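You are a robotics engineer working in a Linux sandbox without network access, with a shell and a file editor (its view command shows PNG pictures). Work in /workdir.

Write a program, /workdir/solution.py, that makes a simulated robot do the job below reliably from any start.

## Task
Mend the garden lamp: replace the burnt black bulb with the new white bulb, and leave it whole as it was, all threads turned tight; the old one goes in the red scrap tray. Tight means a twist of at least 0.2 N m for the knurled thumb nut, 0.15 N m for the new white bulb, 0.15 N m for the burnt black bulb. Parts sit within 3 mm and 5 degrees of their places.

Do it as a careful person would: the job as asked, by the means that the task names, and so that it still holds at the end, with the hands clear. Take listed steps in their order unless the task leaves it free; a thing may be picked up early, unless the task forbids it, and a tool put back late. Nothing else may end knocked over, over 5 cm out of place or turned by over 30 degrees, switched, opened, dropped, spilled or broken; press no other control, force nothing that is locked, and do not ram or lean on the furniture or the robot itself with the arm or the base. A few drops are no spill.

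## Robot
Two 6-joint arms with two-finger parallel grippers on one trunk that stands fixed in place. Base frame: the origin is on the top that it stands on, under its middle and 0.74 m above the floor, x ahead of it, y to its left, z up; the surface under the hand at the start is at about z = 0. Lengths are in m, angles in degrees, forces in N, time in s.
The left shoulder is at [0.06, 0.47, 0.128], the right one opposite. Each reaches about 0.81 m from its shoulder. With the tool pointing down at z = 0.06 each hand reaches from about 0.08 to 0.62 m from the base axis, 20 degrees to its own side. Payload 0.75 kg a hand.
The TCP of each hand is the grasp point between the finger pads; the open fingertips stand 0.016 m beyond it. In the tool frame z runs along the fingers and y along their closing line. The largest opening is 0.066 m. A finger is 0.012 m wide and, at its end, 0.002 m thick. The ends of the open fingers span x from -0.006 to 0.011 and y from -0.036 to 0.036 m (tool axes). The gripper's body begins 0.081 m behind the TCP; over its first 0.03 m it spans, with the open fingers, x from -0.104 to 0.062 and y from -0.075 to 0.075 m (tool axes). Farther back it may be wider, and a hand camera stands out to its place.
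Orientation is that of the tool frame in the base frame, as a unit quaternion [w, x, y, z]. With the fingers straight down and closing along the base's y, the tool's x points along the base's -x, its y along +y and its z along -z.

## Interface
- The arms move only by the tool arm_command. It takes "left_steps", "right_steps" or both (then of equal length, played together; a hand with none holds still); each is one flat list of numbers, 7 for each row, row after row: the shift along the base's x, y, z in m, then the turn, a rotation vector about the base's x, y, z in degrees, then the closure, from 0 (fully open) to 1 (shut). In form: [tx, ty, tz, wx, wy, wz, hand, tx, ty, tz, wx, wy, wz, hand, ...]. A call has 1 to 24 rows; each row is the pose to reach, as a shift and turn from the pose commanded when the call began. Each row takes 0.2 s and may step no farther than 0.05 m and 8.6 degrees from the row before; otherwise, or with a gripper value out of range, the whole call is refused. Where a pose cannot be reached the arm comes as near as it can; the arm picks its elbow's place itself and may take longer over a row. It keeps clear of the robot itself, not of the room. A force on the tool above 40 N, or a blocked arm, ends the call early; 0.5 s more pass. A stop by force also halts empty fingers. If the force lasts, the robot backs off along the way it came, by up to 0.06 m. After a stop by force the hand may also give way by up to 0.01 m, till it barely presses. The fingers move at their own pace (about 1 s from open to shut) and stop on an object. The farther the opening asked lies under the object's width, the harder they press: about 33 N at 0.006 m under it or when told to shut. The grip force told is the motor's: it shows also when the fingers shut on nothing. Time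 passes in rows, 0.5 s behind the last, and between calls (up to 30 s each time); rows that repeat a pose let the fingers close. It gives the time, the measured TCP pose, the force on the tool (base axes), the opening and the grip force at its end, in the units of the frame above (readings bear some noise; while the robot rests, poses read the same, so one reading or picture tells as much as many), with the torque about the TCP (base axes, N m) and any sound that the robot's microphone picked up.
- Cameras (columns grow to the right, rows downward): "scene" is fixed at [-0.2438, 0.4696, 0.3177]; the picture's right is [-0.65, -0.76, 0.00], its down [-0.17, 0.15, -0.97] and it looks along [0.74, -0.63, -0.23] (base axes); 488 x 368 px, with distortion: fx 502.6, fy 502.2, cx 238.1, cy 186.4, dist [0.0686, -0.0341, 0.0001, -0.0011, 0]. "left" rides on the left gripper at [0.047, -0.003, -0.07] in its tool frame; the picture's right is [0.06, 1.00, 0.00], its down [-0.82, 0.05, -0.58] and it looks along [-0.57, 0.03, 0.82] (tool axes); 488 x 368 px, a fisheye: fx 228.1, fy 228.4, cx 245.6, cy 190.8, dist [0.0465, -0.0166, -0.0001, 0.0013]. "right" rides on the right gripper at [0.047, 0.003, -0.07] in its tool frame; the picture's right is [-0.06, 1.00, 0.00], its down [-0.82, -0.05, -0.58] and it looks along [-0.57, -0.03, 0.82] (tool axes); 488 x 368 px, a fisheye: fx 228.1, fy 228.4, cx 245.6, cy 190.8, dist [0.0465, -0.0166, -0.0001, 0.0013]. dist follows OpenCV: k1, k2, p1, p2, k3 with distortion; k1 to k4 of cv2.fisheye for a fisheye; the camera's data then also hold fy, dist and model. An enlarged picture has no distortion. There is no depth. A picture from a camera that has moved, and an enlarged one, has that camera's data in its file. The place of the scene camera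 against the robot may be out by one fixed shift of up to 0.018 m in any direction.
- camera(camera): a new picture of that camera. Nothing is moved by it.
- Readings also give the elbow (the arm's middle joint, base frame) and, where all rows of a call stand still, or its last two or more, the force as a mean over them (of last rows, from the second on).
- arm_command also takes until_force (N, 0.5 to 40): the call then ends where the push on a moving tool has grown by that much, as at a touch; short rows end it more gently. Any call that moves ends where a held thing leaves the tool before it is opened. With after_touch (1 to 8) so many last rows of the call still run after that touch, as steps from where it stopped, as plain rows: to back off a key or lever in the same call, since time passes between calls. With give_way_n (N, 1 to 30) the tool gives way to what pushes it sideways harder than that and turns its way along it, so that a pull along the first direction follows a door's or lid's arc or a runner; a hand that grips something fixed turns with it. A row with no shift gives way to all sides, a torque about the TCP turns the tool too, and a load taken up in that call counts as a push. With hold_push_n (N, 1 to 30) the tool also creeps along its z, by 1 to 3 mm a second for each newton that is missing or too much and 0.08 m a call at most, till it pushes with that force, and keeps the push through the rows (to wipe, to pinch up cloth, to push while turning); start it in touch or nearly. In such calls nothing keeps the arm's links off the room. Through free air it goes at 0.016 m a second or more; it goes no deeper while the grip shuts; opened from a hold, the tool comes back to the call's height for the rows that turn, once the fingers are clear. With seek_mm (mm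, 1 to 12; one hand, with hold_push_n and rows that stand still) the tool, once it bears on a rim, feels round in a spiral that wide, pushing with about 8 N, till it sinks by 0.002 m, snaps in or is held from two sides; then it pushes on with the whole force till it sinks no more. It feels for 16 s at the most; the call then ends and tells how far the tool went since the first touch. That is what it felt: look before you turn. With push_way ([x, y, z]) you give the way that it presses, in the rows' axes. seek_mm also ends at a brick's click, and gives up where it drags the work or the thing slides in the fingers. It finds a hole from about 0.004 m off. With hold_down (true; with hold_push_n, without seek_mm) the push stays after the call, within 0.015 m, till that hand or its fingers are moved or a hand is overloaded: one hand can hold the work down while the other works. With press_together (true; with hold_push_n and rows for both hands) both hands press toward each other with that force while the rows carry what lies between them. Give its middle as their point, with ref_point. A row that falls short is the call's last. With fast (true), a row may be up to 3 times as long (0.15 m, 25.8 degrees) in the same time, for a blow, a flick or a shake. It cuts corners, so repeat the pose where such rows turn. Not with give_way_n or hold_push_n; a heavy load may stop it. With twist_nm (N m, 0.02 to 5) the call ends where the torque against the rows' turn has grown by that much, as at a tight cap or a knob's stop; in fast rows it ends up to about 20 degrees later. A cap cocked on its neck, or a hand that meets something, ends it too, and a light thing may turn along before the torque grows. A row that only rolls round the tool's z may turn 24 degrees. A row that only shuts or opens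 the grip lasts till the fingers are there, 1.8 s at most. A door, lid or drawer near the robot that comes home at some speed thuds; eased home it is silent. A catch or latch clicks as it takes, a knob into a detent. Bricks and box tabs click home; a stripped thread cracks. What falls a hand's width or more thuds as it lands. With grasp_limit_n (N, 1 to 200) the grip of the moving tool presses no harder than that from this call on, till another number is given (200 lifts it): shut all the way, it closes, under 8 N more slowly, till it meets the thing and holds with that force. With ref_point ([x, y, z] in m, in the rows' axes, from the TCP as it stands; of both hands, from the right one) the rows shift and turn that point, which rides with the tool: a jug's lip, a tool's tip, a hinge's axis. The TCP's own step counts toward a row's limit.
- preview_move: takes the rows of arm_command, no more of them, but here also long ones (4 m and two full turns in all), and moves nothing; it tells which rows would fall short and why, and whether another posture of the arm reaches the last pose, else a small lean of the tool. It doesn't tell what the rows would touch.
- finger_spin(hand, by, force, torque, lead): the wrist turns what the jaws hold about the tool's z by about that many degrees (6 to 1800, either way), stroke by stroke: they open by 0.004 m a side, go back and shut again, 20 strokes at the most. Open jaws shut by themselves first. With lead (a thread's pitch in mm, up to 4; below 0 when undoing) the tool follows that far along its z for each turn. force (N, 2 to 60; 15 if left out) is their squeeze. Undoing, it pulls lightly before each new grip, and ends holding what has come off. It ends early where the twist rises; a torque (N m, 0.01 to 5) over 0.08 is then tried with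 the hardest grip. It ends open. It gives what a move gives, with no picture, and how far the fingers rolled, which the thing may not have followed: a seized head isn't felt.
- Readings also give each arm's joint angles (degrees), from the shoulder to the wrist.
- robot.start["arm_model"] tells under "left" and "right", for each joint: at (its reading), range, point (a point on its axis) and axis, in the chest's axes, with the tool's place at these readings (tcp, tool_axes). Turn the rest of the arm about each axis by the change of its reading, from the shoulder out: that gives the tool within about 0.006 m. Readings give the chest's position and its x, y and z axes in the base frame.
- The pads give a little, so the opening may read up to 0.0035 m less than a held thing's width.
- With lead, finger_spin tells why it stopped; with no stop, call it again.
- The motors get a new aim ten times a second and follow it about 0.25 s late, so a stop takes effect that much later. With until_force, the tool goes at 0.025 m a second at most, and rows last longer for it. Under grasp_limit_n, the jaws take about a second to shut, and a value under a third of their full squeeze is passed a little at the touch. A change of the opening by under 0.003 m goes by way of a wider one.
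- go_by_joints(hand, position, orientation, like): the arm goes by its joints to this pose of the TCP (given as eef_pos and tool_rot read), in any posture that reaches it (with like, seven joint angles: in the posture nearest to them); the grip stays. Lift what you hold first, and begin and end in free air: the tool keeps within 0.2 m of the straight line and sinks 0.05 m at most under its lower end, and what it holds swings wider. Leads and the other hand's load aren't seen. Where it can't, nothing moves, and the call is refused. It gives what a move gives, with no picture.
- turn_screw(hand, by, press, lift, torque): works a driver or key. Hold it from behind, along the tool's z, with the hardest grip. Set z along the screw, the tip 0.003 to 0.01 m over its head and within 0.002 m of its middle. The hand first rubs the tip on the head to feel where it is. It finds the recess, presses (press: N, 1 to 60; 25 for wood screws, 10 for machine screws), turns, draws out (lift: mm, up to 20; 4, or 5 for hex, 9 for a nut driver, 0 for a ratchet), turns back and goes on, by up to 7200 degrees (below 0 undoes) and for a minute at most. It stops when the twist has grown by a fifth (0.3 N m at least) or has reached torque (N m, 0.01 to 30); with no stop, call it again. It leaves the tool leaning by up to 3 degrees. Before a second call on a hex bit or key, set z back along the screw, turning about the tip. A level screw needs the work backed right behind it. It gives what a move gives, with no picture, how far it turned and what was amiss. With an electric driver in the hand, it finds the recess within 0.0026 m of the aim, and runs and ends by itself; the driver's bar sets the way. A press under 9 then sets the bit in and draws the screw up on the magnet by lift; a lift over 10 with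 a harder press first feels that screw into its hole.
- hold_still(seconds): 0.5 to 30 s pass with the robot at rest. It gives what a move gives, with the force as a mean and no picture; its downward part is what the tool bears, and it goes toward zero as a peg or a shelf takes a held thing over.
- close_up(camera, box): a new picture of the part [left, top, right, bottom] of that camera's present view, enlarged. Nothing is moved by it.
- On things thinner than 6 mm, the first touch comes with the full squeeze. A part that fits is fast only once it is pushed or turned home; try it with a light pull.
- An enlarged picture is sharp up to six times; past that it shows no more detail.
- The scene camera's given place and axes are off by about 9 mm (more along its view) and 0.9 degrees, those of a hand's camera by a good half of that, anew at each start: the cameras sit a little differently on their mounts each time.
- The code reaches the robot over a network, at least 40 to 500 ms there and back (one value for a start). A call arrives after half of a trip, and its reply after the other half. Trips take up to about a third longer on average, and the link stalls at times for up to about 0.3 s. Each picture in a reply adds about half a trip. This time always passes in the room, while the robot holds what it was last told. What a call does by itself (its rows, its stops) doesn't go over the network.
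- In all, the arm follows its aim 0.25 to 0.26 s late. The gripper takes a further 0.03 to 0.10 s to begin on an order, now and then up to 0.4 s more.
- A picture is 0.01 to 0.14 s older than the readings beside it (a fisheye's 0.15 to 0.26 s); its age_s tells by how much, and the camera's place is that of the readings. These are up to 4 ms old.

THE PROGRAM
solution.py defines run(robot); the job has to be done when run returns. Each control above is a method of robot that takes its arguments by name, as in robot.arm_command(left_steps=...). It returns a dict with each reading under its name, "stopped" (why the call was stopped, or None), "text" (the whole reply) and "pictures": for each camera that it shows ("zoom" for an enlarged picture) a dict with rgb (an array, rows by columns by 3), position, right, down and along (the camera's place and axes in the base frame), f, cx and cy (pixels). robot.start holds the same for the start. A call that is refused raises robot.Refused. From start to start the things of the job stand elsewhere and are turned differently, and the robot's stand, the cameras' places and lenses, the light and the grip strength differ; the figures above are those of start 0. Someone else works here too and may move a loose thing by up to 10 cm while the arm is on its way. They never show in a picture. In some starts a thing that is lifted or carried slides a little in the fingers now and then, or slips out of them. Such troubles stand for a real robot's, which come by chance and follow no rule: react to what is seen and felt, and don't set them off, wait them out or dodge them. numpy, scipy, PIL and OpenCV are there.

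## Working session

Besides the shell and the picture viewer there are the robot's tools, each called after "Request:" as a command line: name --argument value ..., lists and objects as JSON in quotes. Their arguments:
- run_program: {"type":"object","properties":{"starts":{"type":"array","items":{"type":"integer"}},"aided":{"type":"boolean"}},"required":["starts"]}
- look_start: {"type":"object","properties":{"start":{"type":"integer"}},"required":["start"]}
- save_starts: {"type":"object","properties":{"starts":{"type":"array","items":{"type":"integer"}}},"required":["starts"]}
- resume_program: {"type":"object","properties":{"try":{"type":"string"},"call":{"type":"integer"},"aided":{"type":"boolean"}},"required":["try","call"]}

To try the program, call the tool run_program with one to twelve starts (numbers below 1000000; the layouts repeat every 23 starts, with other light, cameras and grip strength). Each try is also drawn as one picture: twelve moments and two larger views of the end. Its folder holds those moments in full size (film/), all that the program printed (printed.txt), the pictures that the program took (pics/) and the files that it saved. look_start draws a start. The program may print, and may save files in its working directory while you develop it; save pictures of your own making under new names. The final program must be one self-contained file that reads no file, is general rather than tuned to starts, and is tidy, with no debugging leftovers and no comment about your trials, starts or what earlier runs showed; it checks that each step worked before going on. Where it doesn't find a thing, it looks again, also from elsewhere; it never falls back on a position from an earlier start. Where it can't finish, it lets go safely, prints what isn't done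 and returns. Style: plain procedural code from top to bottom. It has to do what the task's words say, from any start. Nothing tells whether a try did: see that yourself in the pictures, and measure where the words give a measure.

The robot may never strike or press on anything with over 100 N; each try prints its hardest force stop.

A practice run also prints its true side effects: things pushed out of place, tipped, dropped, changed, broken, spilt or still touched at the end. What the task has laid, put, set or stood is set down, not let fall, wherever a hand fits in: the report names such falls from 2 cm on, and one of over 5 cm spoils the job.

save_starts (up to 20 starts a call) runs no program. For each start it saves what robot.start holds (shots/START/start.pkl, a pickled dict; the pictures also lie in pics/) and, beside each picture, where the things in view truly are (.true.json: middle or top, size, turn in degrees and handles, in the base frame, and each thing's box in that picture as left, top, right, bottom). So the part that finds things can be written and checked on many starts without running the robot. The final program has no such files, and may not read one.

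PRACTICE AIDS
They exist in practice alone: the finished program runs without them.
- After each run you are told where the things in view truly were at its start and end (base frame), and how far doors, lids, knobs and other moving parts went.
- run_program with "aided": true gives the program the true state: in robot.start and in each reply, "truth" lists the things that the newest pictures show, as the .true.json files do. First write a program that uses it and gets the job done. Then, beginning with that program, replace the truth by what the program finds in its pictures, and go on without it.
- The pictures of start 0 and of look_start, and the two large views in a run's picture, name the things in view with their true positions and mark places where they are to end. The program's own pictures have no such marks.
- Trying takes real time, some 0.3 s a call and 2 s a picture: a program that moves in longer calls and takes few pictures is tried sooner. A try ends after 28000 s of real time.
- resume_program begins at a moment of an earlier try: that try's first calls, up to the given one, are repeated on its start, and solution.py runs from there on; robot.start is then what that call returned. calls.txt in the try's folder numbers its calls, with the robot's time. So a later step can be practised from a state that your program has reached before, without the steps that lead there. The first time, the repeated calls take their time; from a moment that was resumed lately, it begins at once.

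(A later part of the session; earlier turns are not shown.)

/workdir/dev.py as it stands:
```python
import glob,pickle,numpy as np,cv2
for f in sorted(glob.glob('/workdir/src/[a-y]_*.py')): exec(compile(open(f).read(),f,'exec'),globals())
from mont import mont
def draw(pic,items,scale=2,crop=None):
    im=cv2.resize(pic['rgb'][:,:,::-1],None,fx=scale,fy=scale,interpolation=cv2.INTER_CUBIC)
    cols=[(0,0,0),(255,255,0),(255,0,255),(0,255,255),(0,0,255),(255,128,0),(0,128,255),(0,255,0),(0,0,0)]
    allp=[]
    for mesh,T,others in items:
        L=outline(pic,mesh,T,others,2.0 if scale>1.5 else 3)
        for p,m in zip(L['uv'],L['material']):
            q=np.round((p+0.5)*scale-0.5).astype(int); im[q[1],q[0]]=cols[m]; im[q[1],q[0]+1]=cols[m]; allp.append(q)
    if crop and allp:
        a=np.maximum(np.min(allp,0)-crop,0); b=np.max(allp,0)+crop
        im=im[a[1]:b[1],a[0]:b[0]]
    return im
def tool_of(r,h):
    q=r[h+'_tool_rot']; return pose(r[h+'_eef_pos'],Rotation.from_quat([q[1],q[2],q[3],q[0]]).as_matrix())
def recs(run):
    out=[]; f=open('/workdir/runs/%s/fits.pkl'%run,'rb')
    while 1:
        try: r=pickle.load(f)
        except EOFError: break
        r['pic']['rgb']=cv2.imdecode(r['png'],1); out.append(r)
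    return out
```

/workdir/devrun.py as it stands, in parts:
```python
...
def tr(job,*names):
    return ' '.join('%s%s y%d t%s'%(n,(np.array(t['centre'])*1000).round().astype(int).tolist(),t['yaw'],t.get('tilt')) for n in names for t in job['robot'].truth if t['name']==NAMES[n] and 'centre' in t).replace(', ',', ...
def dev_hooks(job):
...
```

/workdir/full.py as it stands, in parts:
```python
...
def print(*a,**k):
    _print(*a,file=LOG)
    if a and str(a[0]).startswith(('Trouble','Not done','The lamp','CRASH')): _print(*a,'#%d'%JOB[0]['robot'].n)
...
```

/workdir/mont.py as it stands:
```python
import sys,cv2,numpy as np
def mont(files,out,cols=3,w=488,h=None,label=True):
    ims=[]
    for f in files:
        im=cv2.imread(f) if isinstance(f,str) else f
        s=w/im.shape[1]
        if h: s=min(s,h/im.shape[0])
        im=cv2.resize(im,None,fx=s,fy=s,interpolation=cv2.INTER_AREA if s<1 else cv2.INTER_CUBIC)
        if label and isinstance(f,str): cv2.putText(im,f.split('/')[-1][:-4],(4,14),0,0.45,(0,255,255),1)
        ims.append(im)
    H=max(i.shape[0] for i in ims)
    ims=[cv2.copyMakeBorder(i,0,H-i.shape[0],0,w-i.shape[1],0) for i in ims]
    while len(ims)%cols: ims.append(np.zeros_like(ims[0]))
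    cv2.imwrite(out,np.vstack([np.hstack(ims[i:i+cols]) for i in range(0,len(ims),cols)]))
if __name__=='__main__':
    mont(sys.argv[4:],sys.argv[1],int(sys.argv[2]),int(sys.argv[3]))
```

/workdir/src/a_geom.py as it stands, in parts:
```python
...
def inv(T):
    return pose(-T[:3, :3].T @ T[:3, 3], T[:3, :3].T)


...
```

Request:
run_program --starts '[7,8,9,10,11,12,13,14,15,17,18,19]' --aided true

```text
start 7: the program ran to its end; ended at 2379 s after 1126 calls; force stops 1, the hardest at 40 N; side effects: none; picture: runs/028_start7/film.png
truly, at the start (base frame, m): cast lamp body middle [0.37, -0.106, 0.024], turned -94.0 degrees; lamp glass middle [0.364, -0.106, 0.064], turned -94.0 degrees; wire lamp guard middle [0.364, -0.106, 0.078], turned -94.0 degrees; new white bulb middle [0.24, 0.02, 0.038], turned 35.0 degrees; knurled thumb nut middle [0.369, -0.04, 0.04], turned -94.0 degrees; knurled thumb nut middle [0.359, -0.172, 0.04], turned -94.0 degrees; burnt black bulb middle [0.364, -0.106, 0.059], turned -94.0 degrees; red scrap tray top [0.32, -0.37, 0.004], turned -90.0 degrees; bulb block middle [0.33, 0.145, 0.014], turned -90.0 degrees; red scrap tray middle [0.32, -0.37, 0.015], turned -90.0 degrees; blue cartridge fuse middle [0.38, 0.322, 0.03], turned -90.0 degrees; leaflet middle [0.583, -0.217, 0.133], turned -78.0 degrees; green cartridge fuse middle [0.38, 0.363, 0.03], turned -90.0 degrees; porcelain screw cap middle [0.293, 0.393, 0.019], turned -90.0 degrees; grey cartridge fuse middle [0.38, 0.404, 0.03], turned -90.0 degrees
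truly, at the end (base frame, m): cast lamp body middle [0.335, -0.103, 0.024], turned -88.0 degrees; lamp glass middle [0.328, -0.103, 0.064], turned -87.0 degrees; wire lamp guard middle [0.329, -0.105, 0.078], turned -88.0 degrees; new white bulb middle [0.328, -0.104, 0.059], turned -162.0 degrees; knurled thumb nut middle [0.326, -0.038, 0.041], turned 21.0 degrees; knurled thumb nut middle [0.331, -0.17, 0.04], turned -116.0 degrees; burnt black bulb middle [0.309, -0.365, 0.023], turned 81.0 degrees; red scrap tray top [0.32, -0.37, 0.004], turned -90.0 degrees; porcelain screw cap middle [0.293, 0.461, 0.019], turned -90.0 degrees; porcelain screw cap middle [0.225, 0.427, 0.019], turned -90.0 degrees; porcelain screw cap middle [0.293, 0.393, 0.019], turned -90.0 degrees; porcelain screw cap middle [0.225, 0.495, 0.019], turned -90.0 degrees; yellow cartridge fuse middle [0.38, 0.445, 0.03], turned -90.0 degrees; grey cartridge fuse middle [0.38, 0.404, 0.03], turned -90.0 degrees; red cartridge fuse middle [0.38, 0.486, 0.03], turned -90.0 degrees; green cartridge fuse middle [0.38, 0.363, 0.03], turned -90.0 degrees
Trouble while trying to put the nut b on: the right arm was stopped on its way #776
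Trouble while trying to put the nut b on: the right arm was stopped on its way #777
Trouble while trying to put the nut b on: the nut b does not get tight #951
The lamp is mended. #1126
steps 12 calls 1126 sim 2378.3 real 3342

start 8: the program ran to its end; ended at 548 s after 239 calls; force stops 3, the hardest at 44 N; side effects: gl guard is still touched; picture: runs/028_start8/film.png
truly, at the start (base frame, m): cast lamp body middle [0.331, -0.1, 0.024], turned -121.0 degrees; lamp glass middle [0.325, -0.097, 0.064], turned -121.0 degrees; wire lamp guard middle [0.325, -0.097, 0.078], turned -121.0 degrees; new white bulb middle [0.41, 0.097, 0.038], turned -38.0 degrees; knurled thumb nut middle [0.36, -0.041, 0.04], turned -121.0 degrees; knurled thumb nut middle [0.291, -0.154, 0.04], turned -121.0 degrees; burnt black bulb middle [0.325, -0.097, 0.059], turned -121.0 degrees; red scrap tray top [0.32, -0.37, 0.004], turned -90.0 degrees; red scrap tray middle [0.32, -0.37, 0.015], turned -90.0 degrees; bulb block middle [0.33, 0.145, 0.014], turned -90.0 degrees; leaflet middle [0.605, -0.034, 0.133], turned -89.0 degrees; blue cartridge fuse middle [0.38, 0.322, 0.03], turned -90.0 degrees; green cartridge fuse middle [0.38, 0.363, 0.03], turned -90.0 degrees; porcelain screw cap middle [0.293, 0.393, 0.019], turned -90.0 degrees
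truly, at the end (base frame, m): cast lamp body middle [0.216, -0.138, 0.024], turned -155.0 degrees; lamp glass middle [0.213, -0.133, 0.064], turned -155.0 degrees; wire lamp guard middle [0.213, -0.131, 0.079], turned -155.0 degrees; new white bulb middle [0.41, 0.097, 0.038], turned -38.0 degrees; knurled thumb nut middle [0.418, -0.176, 0.008], turned 98.0 degrees; knurled thumb nut middle [0.153, -0.161, 0.046], turned 135.0 degrees; burnt black bulb middle [0.213, -0.133, 0.059], turned -155.0 degrees; red scrap tray top [0.32, -0.37, 0.004], turned -90.0 degrees; porcelain screw cap middle [0.293, 0.461, 0.019], turned -90.0 degrees; porcelain screw cap middle [0.225, 0.427, 0.019], turned -90.0 degrees; porcelain screw cap middle [0.293, 0.393, 0.019], turned -90.0 degrees; porcelain screw cap middle [0.225, 0.495, 0.019], turned -90.0 degrees; yellow cartridge fuse middle [0.38, 0.445, 0.03], turned -90.0 degrees; grey cartridge fuse middle [0.38, 0.404, 0.03], turned -90.0 degrees; red cartridge fuse middle [0.38, 0.486, 0.03], turned -90.0 degrees; green cartridge fuse middle [0.38, 0.363, 0.03], turned -90.0 degrees
Trouble while trying to take the nut b off: the right arm was stopped on its way #224
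Trouble while trying to take the nut b off: the right arm was stopped on its way #229
Trouble while trying to take the nut b off: the right arm was stopped on its way #234
Trouble while trying to take the nut b off: the right arm was stopped on its way #239
Not done: take the nut b off; take the guard off; take the glass off; put the old bulb in the tray; put the new bulb on; put the glass on; put the guard on; put the nut a on; put the nut b on; take the hands away #239
steps 2 calls 239 sim 547.9 real 843

start 9: the program ran to its end; ended at 1626 s after 960 calls; force stops 0; side effects: none; picture: runs/028_start9/film.png
truly, at the start (base frame, m): cast lamp body middle [0.307, -0.108, 0.024], turned -113.0 degrees; lamp glass middle [0.3, -0.106, 0.064], turned -113.0 degrees; wire lamp guard middle [0.3, -0.106, 0.078], turned -113.0 degrees; new white bulb middle [0.162, -0.005, 0.038], turned -98.0 degrees; knurled thumb nut middle [0.326, -0.045, 0.04], turned -113.0 degrees; knurled thumb nut middle [0.274, -0.167, 0.04], turned -113.0 degrees; burnt black bulb middle [0.3, -0.106, 0.059], turned -113.0 degrees; red scrap tray top [0.32, -0.37, 0.004], turned -90.0 degrees; red cartridge fuse middle [0.38, 0.486, 0.03], turned -90.0 degrees; yellow cartridge fuse middle [0.38, 0.445, 0.03], turned -90.0 degrees; grey cartridge fuse middle [0.38, 0.404, 0.03], turned -90.0 degrees; green cartridge fuse middle [0.38, 0.363, 0.03], turned -90.0 degrees; fuse rack middle [0.38, 0.404, 0.015], turned -90.0 degrees; porcelain screw cap middle [0.293, 0.461, 0.019], turned -90.0 degrees; red scrap tray middle [0.32, -0.37, 0.015], turned -90.0 degrees; porcelain screw cap middle [0.293, 0.393, 0.019], turned -90.0 degrees
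truly, at the end (base frame, m): cast lamp body middle [0.3, -0.11, 0.024], turned -122.0 degrees; lamp glass middle [0.294, -0.106, 0.064], turned -123.0 degrees; wire lamp guard middle [0.294, -0.107, 0.078], turned -122.0 degrees; new white bulb middle [0.294, -0.107, 0.059], turned 53.0 degrees; knurled thumb nut middle [0.329, -0.051, 0.04], turned 27.0 degrees; knurled thumb nut middle [0.26, -0.163, 0.041], turned -29.0 degrees; burnt black bulb middle [0.324, -0.343, 0.023], turned 51.0 degrees; red scrap tray top [0.32, -0.37, 0.004], turned -90.0 degrees; porcelain screw cap middle [0.293, 0.461, 0.019], turned -90.0 degrees; porcelain screw cap middle [0.225, 0.427, 0.019], turned -90.0 degrees; porcelain screw cap middle [0.225, 0.495, 0.019], turned -90.0 degrees; yellow cartridge fuse middle [0.38, 0.445, 0.03], turned -90.0 degrees; grey cartridge fuse middle [0.38, 0.404, 0.03], turned -90.0 degrees; red cartridge fuse middle [0.38, 0.486, 0.03], turned -90.0 degrees; red scrap tray middle [0.32, -0.37, 0.015], turned -90.0 degrees; green cartridge fuse middle [0.38, 0.363, 0.03], turned -90.0 degrees
The lamp is mended. #960
steps 12 calls 960 sim 1625.5 real 2390

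start 10: the program ran to its end; ended at 1245 s after 883 calls; force stops 0; side effects: none; picture: runs/028_start10/film.png
truly, at the start (base frame, m): cast lamp body middle [0.327, -0.083, 0.024], turned -93.0 degrees; lamp glass middle [0.321, -0.083, 0.064], turned -93.0 degrees; wire lamp guard middle [0.321, -0.083, 0.078], turned -93.0 degrees; new white bulb middle [0.256, 0.126, 0.038], turned 98.0 degrees; knurled thumb nut middle [0.325, -0.017, 0.04], turned -93.0 degrees; knurled thumb nut middle [0.317, -0.149, 0.04], turned -93.0 degrees; burnt black bulb middle [0.321, -0.083, 0.059], turned -93.0 degrees; red scrap tray top [0.32, -0.27, 0.004], turned -90.0 degrees; bulb block middle [0.33, 0.245, 0.014], turned -90.0 degrees; red scrap tray middle [0.32, -0.27, 0.015], turned -90.0 degrees; leaflet middle [0.613, 0.101, 0.133], turned -91.0 degrees; blue cartridge fuse middle [0.38, 0.422, 0.03], turned -90.0 degrees
truly, at the end (base frame, m): cast lamp body middle [0.323, -0.08, 0.024], turned -92.0 degrees; lamp glass middle [0.316, -0.08, 0.064], turned -93.0 degrees; wire lamp guard middle [0.317, -0.082, 0.078], turned -92.0 degrees; new white bulb middle [0.316, -0.081, 0.059], turned -90.0 degrees; knurled thumb nut middle [0.318, -0.015, 0.041], turned -120.0 degrees; knurled thumb nut middle [0.314, -0.147, 0.04], turned -176.0 degrees; burnt black bulb middle [0.326, -0.265, 0.023], turned 8.0 degrees; red scrap tray top [0.32, -0.27, 0.004], turned -90.0 degrees; porcelain screw cap middle [0.293, 0.493, 0.019], turned -90.0 degrees; porcelain screw cap middle [0.225, 0.527, 0.019], turned -90.0 degrees; blue cartridge fuse middle [0.38, 0.422, 0.03], turned -90.0 degrees; green cartridge fuse middle [0.38, 0.463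, 0.03], turned -90.0 degrees; porcelain screw cap middle [0.293, 0.561, 0.019], turned -90.0 degrees; grey cartridge fuse middle [0.38, 0.504, 0.03], turned -90.0 degrees; yellow cartridge fuse middle [0.38, 0.545, 0.03], turned -90.0 degrees; fuse rack middle [0.38, 0.504, 0.015], turned -90.0 degrees
The lamp is mended. #883
steps 12 calls 883 sim 1245.2 real 1940

start 11: the program ran to its end; ended at 2424 s after 1488 calls; force stops 0; side effects: none; picture: runs/028_start11/film.png
truly, at the start (base frame, m): cast lamp body middle [0.351, -0.029, 0.024], turned -56.0 degrees; lamp glass middle [0.346, -0.034, 0.064], turned -56.0 degrees; wire lamp guard middle [0.346, -0.034, 0.078], turned -56.0 degrees; new white bulb middle [0.248, 0.129, 0.038], turned -29.0 degrees; knurled thumb nut middle [0.309, 0.021, 0.04], turned -56.0 degrees; knurled thumb nut middle [0.383, -0.088, 0.04], turned -56.0 degrees; burnt black bulb middle [0.346, -0.034, 0.059], turned -56.0 degrees; red scrap tray top [0.32, -0.32, 0.004], turned -90.0 degrees; bulb block middle [0.33, 0.195, 0.014], turned -90.0 degrees; leaflet middle [0.597, 0.013, 0.133], turned -90.0 degrees; red scrap tray middle [0.32, -0.32, 0.015], turned -90.0 degrees; blue cartridge fuse middle [0.38, 0.372, 0.03], turned -90.0 degrees; green cartridge fuse middle [0.38, 0.413, 0.03], turned -90.0 degrees; porcelain screw cap middle [0.293, 0.443, 0.019], turned -90.0 degrees; grey cartridge fuse middle [0.38, 0.454, 0.03], turned -90.0 degrees; fuse rack middle [0.38, 0.454, 0.015], turned -90.0 degrees
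truly, at the end (base frame, m): cast lamp body middle [0.34, -0.042, 0.024], turned -71.0 degrees; lamp glass middle [0.334, -0.044, 0.065], turned -71.0 degrees; wire lamp guard middle [0.335, -0.046, 0.078], turned -71.0 degrees; new white bulb middle [0.334, -0.044, 0.059], turned 141.0 degrees; knurled thumb nut middle [0.287, 0.083, 0.008], turned 109.0 degrees; knurled thumb nut middle [0.355, -0.107, 0.04], turned 177.0 degrees; burnt black bulb middle [0.312, -0.322, 0.023], turned -20.0 degrees; red scrap tray top [0.32, -0.32, 0.004], turned -90.0 degrees; red scrap tray middle [0.32, -0.32, 0.015], turned -90.0 degrees; leaflet middle [0.597, 0.013, 0.133], turned -90.0 degrees; bulb block middle [0.33, 0.195, 0.014], turned -90.0 degrees; blue cartridge fuse middle [0.38, 0.372, 0.03], turned -90.0 degrees; grey wash tub middle [0.195, -0.805, 0.023], turned -90.0 degrees
Trouble while trying to put the nut b on: the hand could not be brought round the nut b #1058
Trouble while trying to put the nut b on: the hand could not be brought round the nut b #1278
Trouble while trying to put the nut b on: the left arm was stopped on its way #1484
Trouble while trying to put the nut b on: the left arm was stopped on its way #1488
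Not done: put the nut b on; take the hands away #1488
steps 10 calls 1488 sim 2423.7 real 3139

start 12: the program ran to its end; ended at 1329 s after 861 calls; force stops 0; side effects: none; picture: runs/028_start12/film.png
truly, at the start (base frame, m): cast lamp body middle [0.32, -0.082, 0.024], turned -136.0 degrees; lamp glass middle [0.315, -0.078, 0.064], turned -136.0 degrees; wire lamp guard middle [0.315, -0.078, 0.078], turned -136.0 degrees; new white bulb middle [0.408, 0.09, 0.038], turned -37.0 degrees; knurled thumb nut middle [0.362, -0.033, 0.04], turned -136.0 degrees; knurled thumb nut middle [0.267, -0.124, 0.04], turned -136.0 degrees; burnt black bulb middle [0.315, -0.078, 0.059], turned -136.0 degrees; red scrap tray top [0.32, -0.32, 0.004], turned -90.0 degrees; bulb block middle [0.33, 0.195, 0.014], turned -90.0 degrees; red scrap tray middle [0.32, -0.32, 0.015], turned -90.0 degrees; leaflet middle [0.627, 0.02, 0.133], turned -91.0 degrees; blue cartridge fuse middle [0.38, 0.372, 0.03], turned -90.0 degrees; green cartridge fuse middle [0.38, 0.413, 0.03], turned -90.0 degrees
truly, at the end (base frame, m): cast lamp body middle [0.321, -0.087, 0.024], turned -139.0 degrees; lamp glass middle [0.316, -0.082, 0.064], turned -141.0 degrees; wire lamp guard middle [0.315, -0.083, 0.078], turned -139.0 degrees; new white bulb middle [0.316, -0.083, 0.059], turned 124.0 degrees; knurled thumb nut middle [0.365, -0.039, 0.04], turned 78.0 degrees; knurled thumb nut middle [0.266, -0.126, 0.041], turned -93.0 degrees; burnt black bulb middle [0.276, -0.306, 0.023], turned 179.0 degrees; red scrap tray top [0.32, -0.32, 0.004], turned -90.0 degrees; green cartridge fuse middle [0.38, 0.413, 0.03], turned -90.0 degrees; blue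 cartridge fuse middle [0.38, 0.372, 0.03], turned -90.0 degrees; fuse rack middle [0.38, 0.454, 0.015], turned -90.0 degrees; red scrap tray middle [0.32, -0.32, 0.015], turned -90.0 degrees; bulb block middle [0.33, 0.195, 0.014], turned -90.0 degrees; grey wash tub middle [0.195, -0.805, 0.023], turned -90.0 degrees
The lamp is mended. #861
steps 12 calls 861 sim 1329.3 real 2033

start 13: the program ran to its end; ended at 1258 s after 742 calls; force stops 0; side effects: none; picture: runs/028_start13/film.png
truly, at the start (base frame, m): cast lamp body middle [0.355, -0.116, 0.024], turned -71.0 degrees; lamp glass middle [0.349, -0.119, 0.064], turned -71.0 degrees; wire lamp guard middle [0.349, -0.119, 0.078], turned -71.0 degrees; new white bulb middle [0.202, -0.046, 0.038], turned 9.0 degrees; knurled thumb nut middle [0.327, -0.057, 0.04], turned -71.0 degrees; knurled thumb nut middle [0.371, -0.182, 0.04], turned -71.0 degrees; burnt black bulb middle [0.349, -0.119, 0.059], turned -71.0 degrees; red scrap tray top [0.32, -0.32, 0.004], turned -90.0 degrees; bulb block middle [0.33, 0.195, 0.014], turned -90.0 degrees; red scrap tray middle [0.32, -0.32, 0.015], turned -90.0 degrees; leaflet middle [0.576, -0.182, 0.133], turned -96.0 degrees; blue cartridge fuse middle [0.38, 0.372, 0.03], turned -90.0 degrees; green cartridge fuse middle [0.38, 0.413, 0.03], turned -90.0 degrees
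truly, at the end (base frame, m): cast lamp body middle [0.348, -0.121, 0.024], turned -68.0 degrees; lamp glass middle [0.343, -0.125, 0.065], turned -68.0 degrees; wire lamp guard middle [0.343, -0.126, 0.078], turned -68.0 degrees; new white bulb middle [0.342, -0.125, 0.059], turned 139.0 degrees; knurled thumb nut middle [0.318, -0.063, 0.042], turned -97.0 degrees; knurled thumb nut middle [0.367, -0.186, 0.04], turned -168.0 degrees; burnt black bulb middle [0.294, -0.327, 0.023], turned 85.0 degrees; red scrap tray top [0.32, -0.32, 0.004], turned -90.0 degrees; porcelain screw cap middle [0.293, 0.443, 0.019], turned -90.0 degrees; porcelain screw cap middle [0.225, 0.477, 0.019], turned -90.0 degrees; porcelain screw cap middle [0.293, 0.511, 0.019], turned -90.0 degrees; grey cartridge fuse middle [0.38, 0.454, 0.03], turned -90.0 degrees; green cartridge fuse middle [0.38, 0.413, 0.03], turned -90.0 degrees; yellow cartridge fuse middle [0.38, 0.495, 0.03], turned -90.0 degrees; blue cartridge fuse middle [0.38, 0.372, 0.03], turned -90.0 degrees; fuse rack middle [0.38, 0.454, 0.015], turned -90.0 degrees
The lamp is mended. #742
steps 12 calls 742 sim 1257.7 real 1845

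start 14: the program ran to its end; ended at 1206 s after 694 calls; force stops 0; side effects: none; picture: runs/028_start14/film.png
truly, at the start (base frame, m): cast lamp body middle [0.277, -0.077, 0.024], turned -63.0 degrees; lamp glass middle [0.271, -0.081, 0.064], turned -63.0 degrees; wire lamp guard middle [0.271, -0.081, 0.078], turned -63.0 degrees; new white bulb middle [0.41, -0.027, 0.038], turned -105.0 degrees; knurled thumb nut middle [0.241, -0.022, 0.04], turned -63.0 degrees; knurled thumb nut middle [0.302, -0.14, 0.04], turned -63.0 degrees; burnt black bulb middle [0.271, -0.081, 0.059], turned -63.0 degrees; red scrap tray top [0.32, -0.32, 0.004], turned -90.0 degrees; bulb block middle [0.33, 0.195, 0.014], turned -90.0 degrees; red scrap tray middle [0.32, -0.32, 0.015], turned -90.0 degrees; leaflet middle [0.592, 0.002, 0.133], turned -96.0 degrees; blue cartridge fuse middle [0.38, 0.372, 0.03], turned -90.0 degrees
truly, at the end (base frame, m): cast lamp body middle [0.276, -0.078, 0.024], turned -64.0 degrees; lamp glass middle [0.151, -0.183, 0.043], turned -52.0 degrees; wire lamp guard middle [0.527, -0.434, 0.049], turned -56.0 degrees; new white bulb middle [0.411, 0.074, 0.019], turned -144.0 degrees; knurled thumb nut middle [0.236, 0.06, 0.008], turned 41.0 degrees; burnt black bulb middle [0.321, -0.306, 0.023], turned -97.0 degrees; red scrap tray top [0.32, -0.32, 0.004], turned -90.0 degrees; porcelain screw cap middle [0.293, 0.443, 0.019], turned -90.0 degrees; porcelain screw cap middle [0.225, 0.477, 0.019], turned -90.0 degrees; porcelain screw cap middle [0.293, 0.511, 0.019], turned -90.0 degrees; grey cartridge fuse middle [0.38, 0.454, 0.03], turned -90.0 degrees; green cartridge fuse middle [0.38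, 0.413, 0.03], turned -90.0 degrees; porcelain screw cap middle [0.225, 0.545, 0.019], turned -90.0 degrees; yellow cartridge fuse middle [0.38, 0.495, 0.03], turned -90.0 degrees; blue cartridge fuse middle [0.38, 0.372, 0.03], turned -90.0 degrees; fuse rack middle [0.38, 0.454, 0.015], turned -90.0 degrees
Trouble while trying to put the new bulb on: the new bulb is not to be found #435
Trouble while trying to put the new bulb on: the new bulb is not to be found #513
Trouble while trying to put the new bulb on: the new bulb is not to be found #622
Trouble while trying to put the new bulb on: the new bulb is not to be found #694
Not done: put the new bulb on; put the glass on; put the guard on; put the nut a on; put the nut b on; take the hands away #694
steps 6 calls 694 sim 1205.7 real 1546

start 15: the program ran to its end; ended at 1269 s after 844 calls; force stops 0; side effects: none; picture: runs/028_start15/film.png
truly, at the start (base frame, m): cast lamp body middle [0.222, -0.085, 0.024], turned -70.0 degrees; lamp glass middle [0.216, -0.088, 0.064], turned -70.0 degrees; wire lamp guard middle [0.216, -0.088, 0.078], turned -70.0 degrees; new white bulb middle [0.344, 0.1, 0.038], turned 24.0 degrees; knurled thumb nut middle [0.193, -0.026, 0.04], turned -70.0 degrees; knurled thumb nut middle [0.238, -0.15, 0.04], turned -70.0 degrees; burnt black bulb middle [0.216, -0.088, 0.059], turned -70.0 degrees; red scrap tray top [0.32, -0.27, 0.004], turned -90.0 degrees; green cartridge fuse middle [0.38, 0.463, 0.03], turned -90.0 degrees; grey cartridge fuse middle [0.38, 0.504, 0.03], turned -90.0 degrees; blue cartridge fuse middle [0.38, 0.422, 0.03], turned -90.0 degrees; yellow cartridge fuse middle [0.38, 0.545, 0.03], turned -90.0 degrees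; fuse rack middle [0.38, 0.504, 0.015], turned -90.0 degrees; porcelain screw cap middle [0.293, 0.493, 0.019], turned -90.0 degrees; red cartridge fuse middle [0.38, 0.586, 0.03], turned -90.0 degrees; porcelain screw cap middle [0.293, 0.561, 0.019], turned -90.0 degrees
truly, at the end (base frame, m): cast lamp body middle [0.22, -0.087, 0.024], turned -73.0 degrees; lamp glass middle [0.214, -0.089, 0.064], turned -72.0 degrees; wire lamp guard middle [0.215, -0.091, 0.078], turned -73.0 degrees; new white bulb middle [0.214, -0.09, 0.059], turned 180.0 degrees; knurled thumb nut middle [0.195, -0.027, 0.041], turned -70.0 degrees; knurled thumb nut middle [0.234, -0.153, 0.04], turned 172.0 degrees; burnt black bulb middle [0.338, -0.264, 0.023], turned -16.0 degrees; red scrap tray top [0.32, -0.27, 0.004], turned -90.0 degrees; porcelain screw cap middle [0.293, 0.493, 0.019], turned -90.0 degrees; blue cartridge fuse middle [0.38, 0.422, 0.03], turned -90.0 degrees; green cartridge fuse middle [0.38, 0.463, 0.03], turned -90.0 degrees; grey cartridge fuse middle [0.38, 0.504, 0.03], turned -90.0 degrees; yellow cartridge fuse middle [0.38, 0.545, 0.03], turned -90.0 degrees; fuse rack middle [0.38, 0.504, 0.015], turned -90.0 degrees; red cartridge fuse middle [0.38, 0.586, 0.03], turned -90.0 degrees; red scrap tray middle [0.32, -0.27, 0.015], turned -90.0 degrees
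The lamp is mended. #844
steps 12 calls 844 sim 1269.3 real 1924

start 17: the program ran to its end; ended at 1693 s after 993 calls; force stops 0; side effects: none; picture: runs/028_start17/film.png
truly, at the start (base frame, m): cast lamp body middle [0.162, -0.06, 0.024], turned -86.0 degrees; lamp glass middle [0.155, -0.061, 0.064], turned -86.0 degrees; wire lamp guard middle [0.155, -0.061, 0.078], turned -86.0 degrees; new white bulb middle [0.402, 0.091, 0.038], turned 101.0 degrees; knurled thumb nut middle [0.151, 0.005, 0.04], turned -86.0 degrees; knurled thumb nut middle [0.16, -0.127, 0.04], turned -86.0 degrees; burnt black bulb middle [0.155, -0.061, 0.059], turned -86.0 degrees; red scrap tray top [0.414, -0.081, 0.004], turned 0.0 degrees; red scrap tray middle [0.414, -0.081, 0.015], turned 0.0 degrees; bulb block middle [0.33, 0.195, 0.014], turned -90.0 degrees; leaflet middle [0.606, -0.094, 0.133], turned -88.0 degrees; blue cartridge fuse middle [0.38, 0.372, 0.03], turned -90.0 degrees; green cartridge fuse middle [0.38, 0.413, 0.03], turned -90.0 degrees
truly, at the end (base frame, m): cast lamp body middle [0.167, -0.059, 0.024], turned -96.0 degrees; lamp glass middle [0.161, -0.059, 0.064], turned -95.0 degrees; wire lamp guard middle [0.161, -0.06, 0.078], turned -96.0 degrees; new white bulb middle [0.161, -0.059, 0.059], turned -136.0 degrees; knurled thumb nut middle [0.167, 0.006, 0.041], turned 151.0 degrees; knurled thumb nut middle [0.154, -0.125, 0.04], turned 28.0 degrees; burnt black bulb middle [0.402, -0.072, 0.023], turned -148.0 degrees; red scrap tray top [0.414, -0.081, 0.004], turned 0.0 degrees; porcelain screw cap middle [0.293, 0.443, 0.019], turned -90.0 degrees; porcelain screw cap middle [0.225, 0.477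, 0.019], turned -90.0 degrees; porcelain screw cap middle [0.293, 0.511, 0.019], turned -90.0 degrees; grey cartridge fuse middle [0.38, 0.454, 0.03], turned -90.0 degrees; green cartridge fuse middle [0.38, 0.413, 0.03], turned -90.0 degrees; blue cartridge fuse middle [0.38, 0.372, 0.03], turned -90.0 degrees; porcelain screw cap middle [0.225, 0.545, 0.019], turned -90.0 degrees; fuse rack middle [0.38, 0.454, 0.015], turned -90.0 degrees
The lamp is mended. #993
steps 12 calls 993 sim 1692.7 real 2552

start 18: the program ran to its end; ended at 1346 s after 918 calls; force stops 0; side effects: none; picture: runs/028_start18/film.png
truly, at the start (base frame, m): cast lamp body middle [0.193, 0.066, 0.024], turned -110.0 degrees; lamp glass middle [0.186, 0.067, 0.064], turned -110.0 degrees; wire lamp guard middle [0.186, 0.067, 0.078], turned -110.0 degrees; new white bulb middle [0.329, -0.082, 0.038], turned -63.0 degrees; knurled thumb nut middle [0.209, 0.129, 0.04], turned -110.0 degrees; knurled thumb nut middle [0.163, 0.005, 0.04], turned -110.0 degrees; burnt black bulb middle [0.186, 0.067, 0.059], turned -110.0 degrees; red scrap tray top [0.32, -0.32, 0.004], turned -90.0 degrees; bulb block middle [0.33, 0.195, 0.014], turned -90.0 degrees; blue cartridge fuse middle [0.38, 0.372, 0.03], turned -90.0 degrees; leaflet middle [0.528, -0.033, 0.133], turned -95.0 degrees; red scrap tray middle [0.32, -0.32, 0.015], turned -90.0 degrees; green cartridge fuse middle [0.38, 0.413, 0.03], turned -90.0 degrees; grey cartridge fuse middle [0.38, 0.454, 0.03], turned -90.0 degrees; porcelain screw cap middle [0.293, 0.443, 0.019], turned -90.0 degrees; fuse rack middle [0.38, 0.454, 0.015], turned -90.0 degrees
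truly, at the end (base frame, m): cast lamp body middle [0.194, 0.061, 0.024], turned -114.0 degrees; lamp glass middle [0.187, 0.063, 0.064], turned -114.0 degrees; wire lamp guard middle [0.188, 0.064, 0.078], turned -115.0 degrees; new white bulb middle [0.188, 0.063, 0.059], turned 118.0 degrees; knurled thumb nut middle [0.215, 0.124, 0.04], turned 112.0 degrees; knurled thumb nut middle [0.161, 0.003, 0.041], turned -4.0 degrees; burnt black bulb middle [0.292, -0.322, 0.023], turned 157.0 degrees; red scrap tray top [0.32, -0.32, 0.004], turned -90.0 degrees; fuse rack middle [0.38, 0.454, 0.015], turned -90.0 degrees; red scrap tray middle [0.32, -0.32, 0.015], turned -90.0 degrees; bulb block middle [0.33, 0.195, 0.014], turned -90.0 degrees; grey wash tub middle [0.195, -0.805, 0.023], turned -90.0 degrees
The lamp is mended. #918
steps 12 calls 918 sim 1346.3 real 2119

start 19: the program ran to its end; ended at 1335 s after 882 calls; force stops 1, the hardest at 40 N; side effects: none; picture: runs/028_start19/film.png
truly, at the start (base frame, m): cast lamp body middle [0.376, 0.0, 0.024], turned -154.0 degrees; lamp glass middle [0.372, 0.005, 0.064], turned -154.0 degrees; wire lamp guard middle [0.372, 0.005, 0.078], turned -154.0 degrees; new white bulb middle [0.409, 0.209, 0.038], turned 33.0 degrees; knurled thumb nut middle [0.431, 0.034, 0.04], turned -154.0 degrees; knurled thumb nut middle [0.313, -0.024, 0.04], turned -154.0 degrees; burnt black bulb middle [0.372, 0.005, 0.059], turned -154.0 degrees; red scrap tray top [0.32, -0.32, 0.004], turned -90.0 degrees; bulb block middle [0.33, 0.195, 0.014], turned -90.0 degrees; red scrap tray middle [0.32, -0.32, 0.015], turned -90.0 degrees; blue cartridge fuse middle [0.38, 0.372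, 0.03], turned -90.0 degrees; green cartridge fuse middle [0.38, 0.413, 0.03], turned -90.0 degrees; leaflet middle [0.617, -0.159, 0.133], turned -93.0 degrees; porcelain screw cap middle [0.293, 0.443, 0.019], turned -90.0 degrees; grey cartridge fuse middle [0.38, 0.454, 0.03], turned -90.0 degrees; fuse rack middle [0.38, 0.454, 0.015], turned -90.0 degrees
truly, at the end (base frame, m): cast lamp body middle [0.364, 0.026, 0.024], turned -174.0 degrees; lamp glass middle [0.363, 0.032, 0.064], turned -171.0 degrees; wire lamp guard middle [0.363, 0.032, 0.078], turned -175.0 degrees; new white bulb middle [0.362, 0.032, 0.059], turned 82.0 degrees; knurled thumb nut middle [0.428, 0.039, 0.04], turned -35.0 degrees; knurled thumb nut middle [0.297, 0.025, 0.041], turned 37.0 degrees; burnt black bulb middle [0.319, -0.32, 0.023], turned -27.0 degrees; red scrap tray top [0.32, -0.32, 0.004], turned -90.0 degrees; blue cartridge fuse middle [0.38, 0.372, 0.03], turned -90.0 degrees; fuse rack middle [0.38, 0.454, 0.015], turned -90.0 degrees; red scrap tray middle [0.32, -0.32, 0.015], turned -90.0 degrees; bulb block middle [0.33, 0.195, 0.014], turned -90.0 degrees; grey wash tub middle [0.195, -0.805, 0.023], turned -90.0 degrees
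Trouble while trying to put the nut b on: the left arm was stopped on its way #715
The lamp is mended. #882
steps 12 calls 882 sim 1334.6 real 2066
```

```bash
cd /workdir; grep -n "DONE put the old" runs/028_start14/log.txt | cut -c1-600; awk '/DONE put the old/{f=1} f' runs/028_start14/log.txt | grep -v "lower \[" | cut -c1-220 | sed -n 2,40p
```

```text
215:DONE put the old bulb in the tray body:lamp[270.8,-83.0,0.2] y-64 guard:table[521.9,-440.0,-2.5] y-56 glass:table[150.8,-180.3,0.7] y-52 nut a:table[392.5,-150.5,-1.7] y-105 nut b:table[238.9,60.2,-0.8] y-6 tray:table[323.8,-313.8,3.5] y-89 new bulb:table[418.5,-26.4,0.5] y0 | body[276,-78,24] y-64 t0 guard[527,-434,49] y-56 t0 glass[151,-183,43] y-52 t0 nut[236,60,8] y41 t0 nut[393,-148,8] y119 t0 old[322,-305,23] y-99 t79 new[410,-27,38] y-105 t0 tray[320,-320,15] y-90 t0
== saved s06 call 355 t 623.0 real 885
    fit #359 new bulb 1.00 77
    fit #362 new bulb 0.09 110
    fit #365 search new bulb 0.44 63
    fit #365 search new bulb 0.36 70
    fit #365 search new bulb 0.39 56
    fit #365 search new bulb 0.43 42
    fit #368 search new bulb 0.48 61
    fit #368 search new bulb 0.70 23
    fit #368 search new bulb 0.33 58
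    fit #368 search new bulb 0.43 28
    fit #371 search new bulb 0.43 61
    fit #371 search new bulb 0.44 55
    fit #371 search new bulb 0.34 56
    fit #371 search new bulb 0.28 40
    fit #374 search new bulb 0.52 46
    fit #374 search new bulb 0.35 55
    fit #374 search new bulb 0.44 43
    fit #374 search new bulb 0.32 34
    fit #379 search new bulb 0.68 47
    fit #379 search new bulb 0.35 46
    fit #379 search new bulb 0.30 57
    fit #379 search new bulb 0.22 23
    fit #384 search new bulb 0.38 48
    fit #384 search new bulb 0.43 44
    fit #384 search new bulb 0.38 26
    fit #387 search new bulb 0.38 37
    fit #387 search new bulb 0.00 0
    fit #387 search new bulb 0.36 25
    fit #387 search new bulb 0.33 15
    fit #392 search new bulb 0.68 40
    fit #392 search new bulb 0.00 0
    fit #392 search new bulb 0.33 30
    fit #392 search new bulb 0.49 39
    fit #395 search new bulb 0.39 46
    fit #395 search new bulb 0.39 18
    fit #400 search new bulb 0.58 19
    fit #400 search new bulb 0.39 33
    fit #400 search new bulb 0.36 14
```

```bash
cd /workdir && cat > tv.py <<'E'
# tv.py RUN key from to : truth of a thing at each fit record
from dev import *
import sys
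np.set_printoptions(suppress=True,precision=1,linewidth=170)
NAMES={'body':'cast lamp body','guard':'wire lamp guard','glass':'lamp glass','nut':'knurled thumb nut','old':'burnt black bulb','new':'new white bulb','tray':'red scrap tray'}
def recs0(run):
    out=[]; f=open('/workdir/runs/%s/fits.pkl'%run,'rb')
    while 1:
        try: r=pickle.load(f)
        except EOFError: break
        out.append(r)
    return out
if __name__=='__main__':
  last=None
  for r in recs0(sys.argv[1]):
    if int(sys.argv[3])<=r['n']<=int(sys.argv[4]):
        s=' '.join('%s%s y%d t%s'%(k,(np.array(t['centre'])*1000).round().astype(int).tolist(),t['yaw'],t.get('tilt')) for k in sys.argv[2].split(',') for t in r['truth'] if t['name']==NAMES[k] and 'centre' in t).replace(', ',',')
        if s!=last: print(r['n'],r['hand'][0],r['tag'],'%.2f'%r['share'],'tcp',((r['eye']@inv(r['mount']))[:3,3]*1000).round().astype(int).tolist(),s)
        last=s
E
python3 tv.py 028_start14 new 300 380; cd runs/028_start14; python3 ../../mont.py /workdir/m.png 3 1500 o0359* o0362* o0365*; sed -n 355,366p calls.txt | cut -c1-150
```

```text
303 r lamp 0.99 tcp [270, -81, 74] new[410,-27,38] y-105 t0
362 r new bulb 0.09 tcp [412, -29, 96] new[411,74,19] y-144 t78
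355 623.0 s arm_command
356 624.8 s arm_command
357 628.9 s arm_command
358 629.8 s arm_command
359 630.1 s camera
360 631.5 s arm_command
361 632.9 s arm_command
362 633.1 s camera
363 634.8 s arm_command
364 635.7 s arm_command
365 635.9 s camera
366 639.8 s arm_command
```

View /workdir/m.png

```text
read_image /workdir/m.png failed: ret.returncode=1, ret.stderr=b'convert: the picture is 4500x1131 pixels; each side may be at most 4096\n'
```

```bash
cd /workdir/runs/028_start14; python3 ../../mont.py /workdir/m.png 3 520 o0359* o0362* o0365*
```

```text
(no output)
```

View /workdir/m.png

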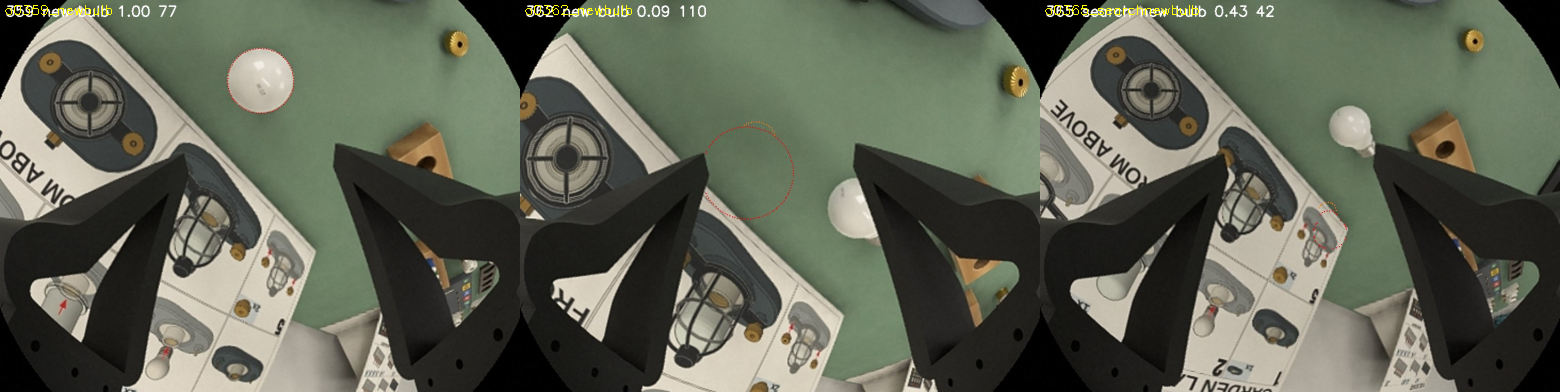

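```bash
cd /workdir && awk '/DONE put the nut a/{f=1} f' runs/028_start11/log.txt | grep -v "lower \[" | cut -c1-420 | sed -n 1,42p; python3 tv.py 028_start11 nut,body 780 1080 | cut -c1-150 | head -40
```

```text
DONE put the nut a on body:lamp[332.3,-46.7,-0.7] y-69 guard:lamp[332.3,-46.7,28.3] y-69 glass:lamp[332.3,-46.7,20.3] y-69 nut a:lamp[355.6,-108.5,32.3] y-69 nut b:table[180.3,22.1,-0.8] y-105 tray:table[308.0,-316.2,6.1] y-90 new bulb:lamp[332.3,-46.7,20.3] y-69 | body[340,-42,24] y-71 t0 guard[335,-46,78] y-71 t1 glass[334,-44,65] y-71 t1 nut[180,23,8] y159 t0 nut[355,-107,40] y177 t0 old[312,-322,23] y-20 t79 new[
== saved s10 call 740 t 1086.7 real 1667
    fit #746 nut b 1.00 38
    fit #751 nut b 0.84 89
    fit #756 nut b 0.88 104
    fit #759 nut b 0.80 94
    fit #762 lamp 0.81 384
    fit #762 nut b 0.79 94
   put_on nut b True [ 2.9 -3.1 25.7] [-0.2 -0.1  1.4] #762 t1116
    fit #769 lamp 0.84 339
    fit #769 nut b 0.80 89
   put_on nut b True [-0.7  1.1  5.9] [0.4 0.4 0.5] #769 t1123
    fit #774 lamp 0.80 347
    fit #774 nut b 0.75 89
   put_on nut b True [-0.9 -0.5  9. ] [-0.2 -0.3  0.1] #774 t1128
    fit #779 lamp 0.79 325
    fit #779 nut b 0.78 93
   put_on nut b True [-0.5 -0.6 -0.1] [-0.3 -0.2  0.1] #779 t1133
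    fit #783 lamp 0.90 450
    fit #783 nut b 0.20 49
    fit #786 search body 0.22 370
    fit #788 search body 0.25 397
    fit #788 search body 0.78 449
    fit #788 lamp 0.79 406
    fit #792 lamp 0.84 444
    fit #792 nut b 0.18 84
    fit #795 search body 0.25 431
    fit #798 search body 0.27 402
    fit #798 search body 0.77 446
    fit #798 lamp 0.77 415
    fit #805 lamp 0.79 391
    fit #805 nut b 0.14 108
    fit #808 search body 0.22 288
    fit #810 search body 0.25 538
    fit #810 search body 0.79 477
    fit #810 lamp 0.79 434
    fit #816 lamp 0.83 383
    fit #816 nut b 0.15 107
    fit #819 search body 0.39 470
    fit #821 search body 0.26 405
    fit #821 search body 0.79 459
    fit #821 lamp 0.78 420
783 l lamp 0.90 tcp [314, 16, 159] nut[287,83,8] y109 t0 nut[355,-107,40] y177 t0 body[340,-42,24] y-71 t0
```

```bash
cd /workdir/runs/028_start11; ls o077* o0783*; python3 ../../mont.py /workdir/m.png 3 600 o0774_nutb* o0779_nutb* o0783_nutb*; sed -n 778,784p calls.txt; awk '/DONE put the nut a/{f=1} f' log.txt | sed -n 15,42p | grep "lower \["
```

```text
o0774_lamp.jpg
o0774_nutb.jpg
o0779_lamp.jpg
o0779_nutb.jpg
o0783_lamp.jpg
o0783_nutb.jpg
778 1132.8 s arm_command
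779 1132.9 s camera
780 1135.0 s arm_command
781 1136.5 s arm_command
782 1137.7 s arm_command
783 1137.8 s camera
784 1139.1 s arm_command
      lower [3.6, 2.2, -17.4, 0.1, -0.2, -1.4]
      lower [-0.9, 0.2, -10.0, -0.1, 0.3, -0.1]
      lower [-0.8, -0.7, -6.2, -0.3, 0.4, -0.1]
      lower [-0.9, -0.3, -1.8, -0.4, 0.3, -0.1]
      lower [-0.6, 0.0, -1.2, -0.4, 0.3, -0.1]
      lower [-0.6, -0.7, 0.8, -0.4, 0.3, -0.1]
      lower [-0.1, -0.9, 1.8, -0.4, 0.3, -0.1]
      lower [1.2, -0.8, -11.0, -0.3, -0.6, 0.3]
      lower [-1.3, 1.8, -9.0, 0.5, -0.2, -0.0]
      lower [0.3, -0.7, -3.2, 0.4, -0.2, -0.1]
      lower [0.1, -0.5, -0.4, 0.3, -0.3, -0.1]
      lower [0.3, -1.0, -11.0, 0.3, -0.2, -0.1]
      lower [-0.5, -0.1, -8.2, 0.3, -0.2, -0.1]
      lower [-0.3, -0.2, -5.4, 0.3, -0.2, -0.1]
      lower [0.4, -1.1, -2.8, 0.1, -0.3, -0.2]
```

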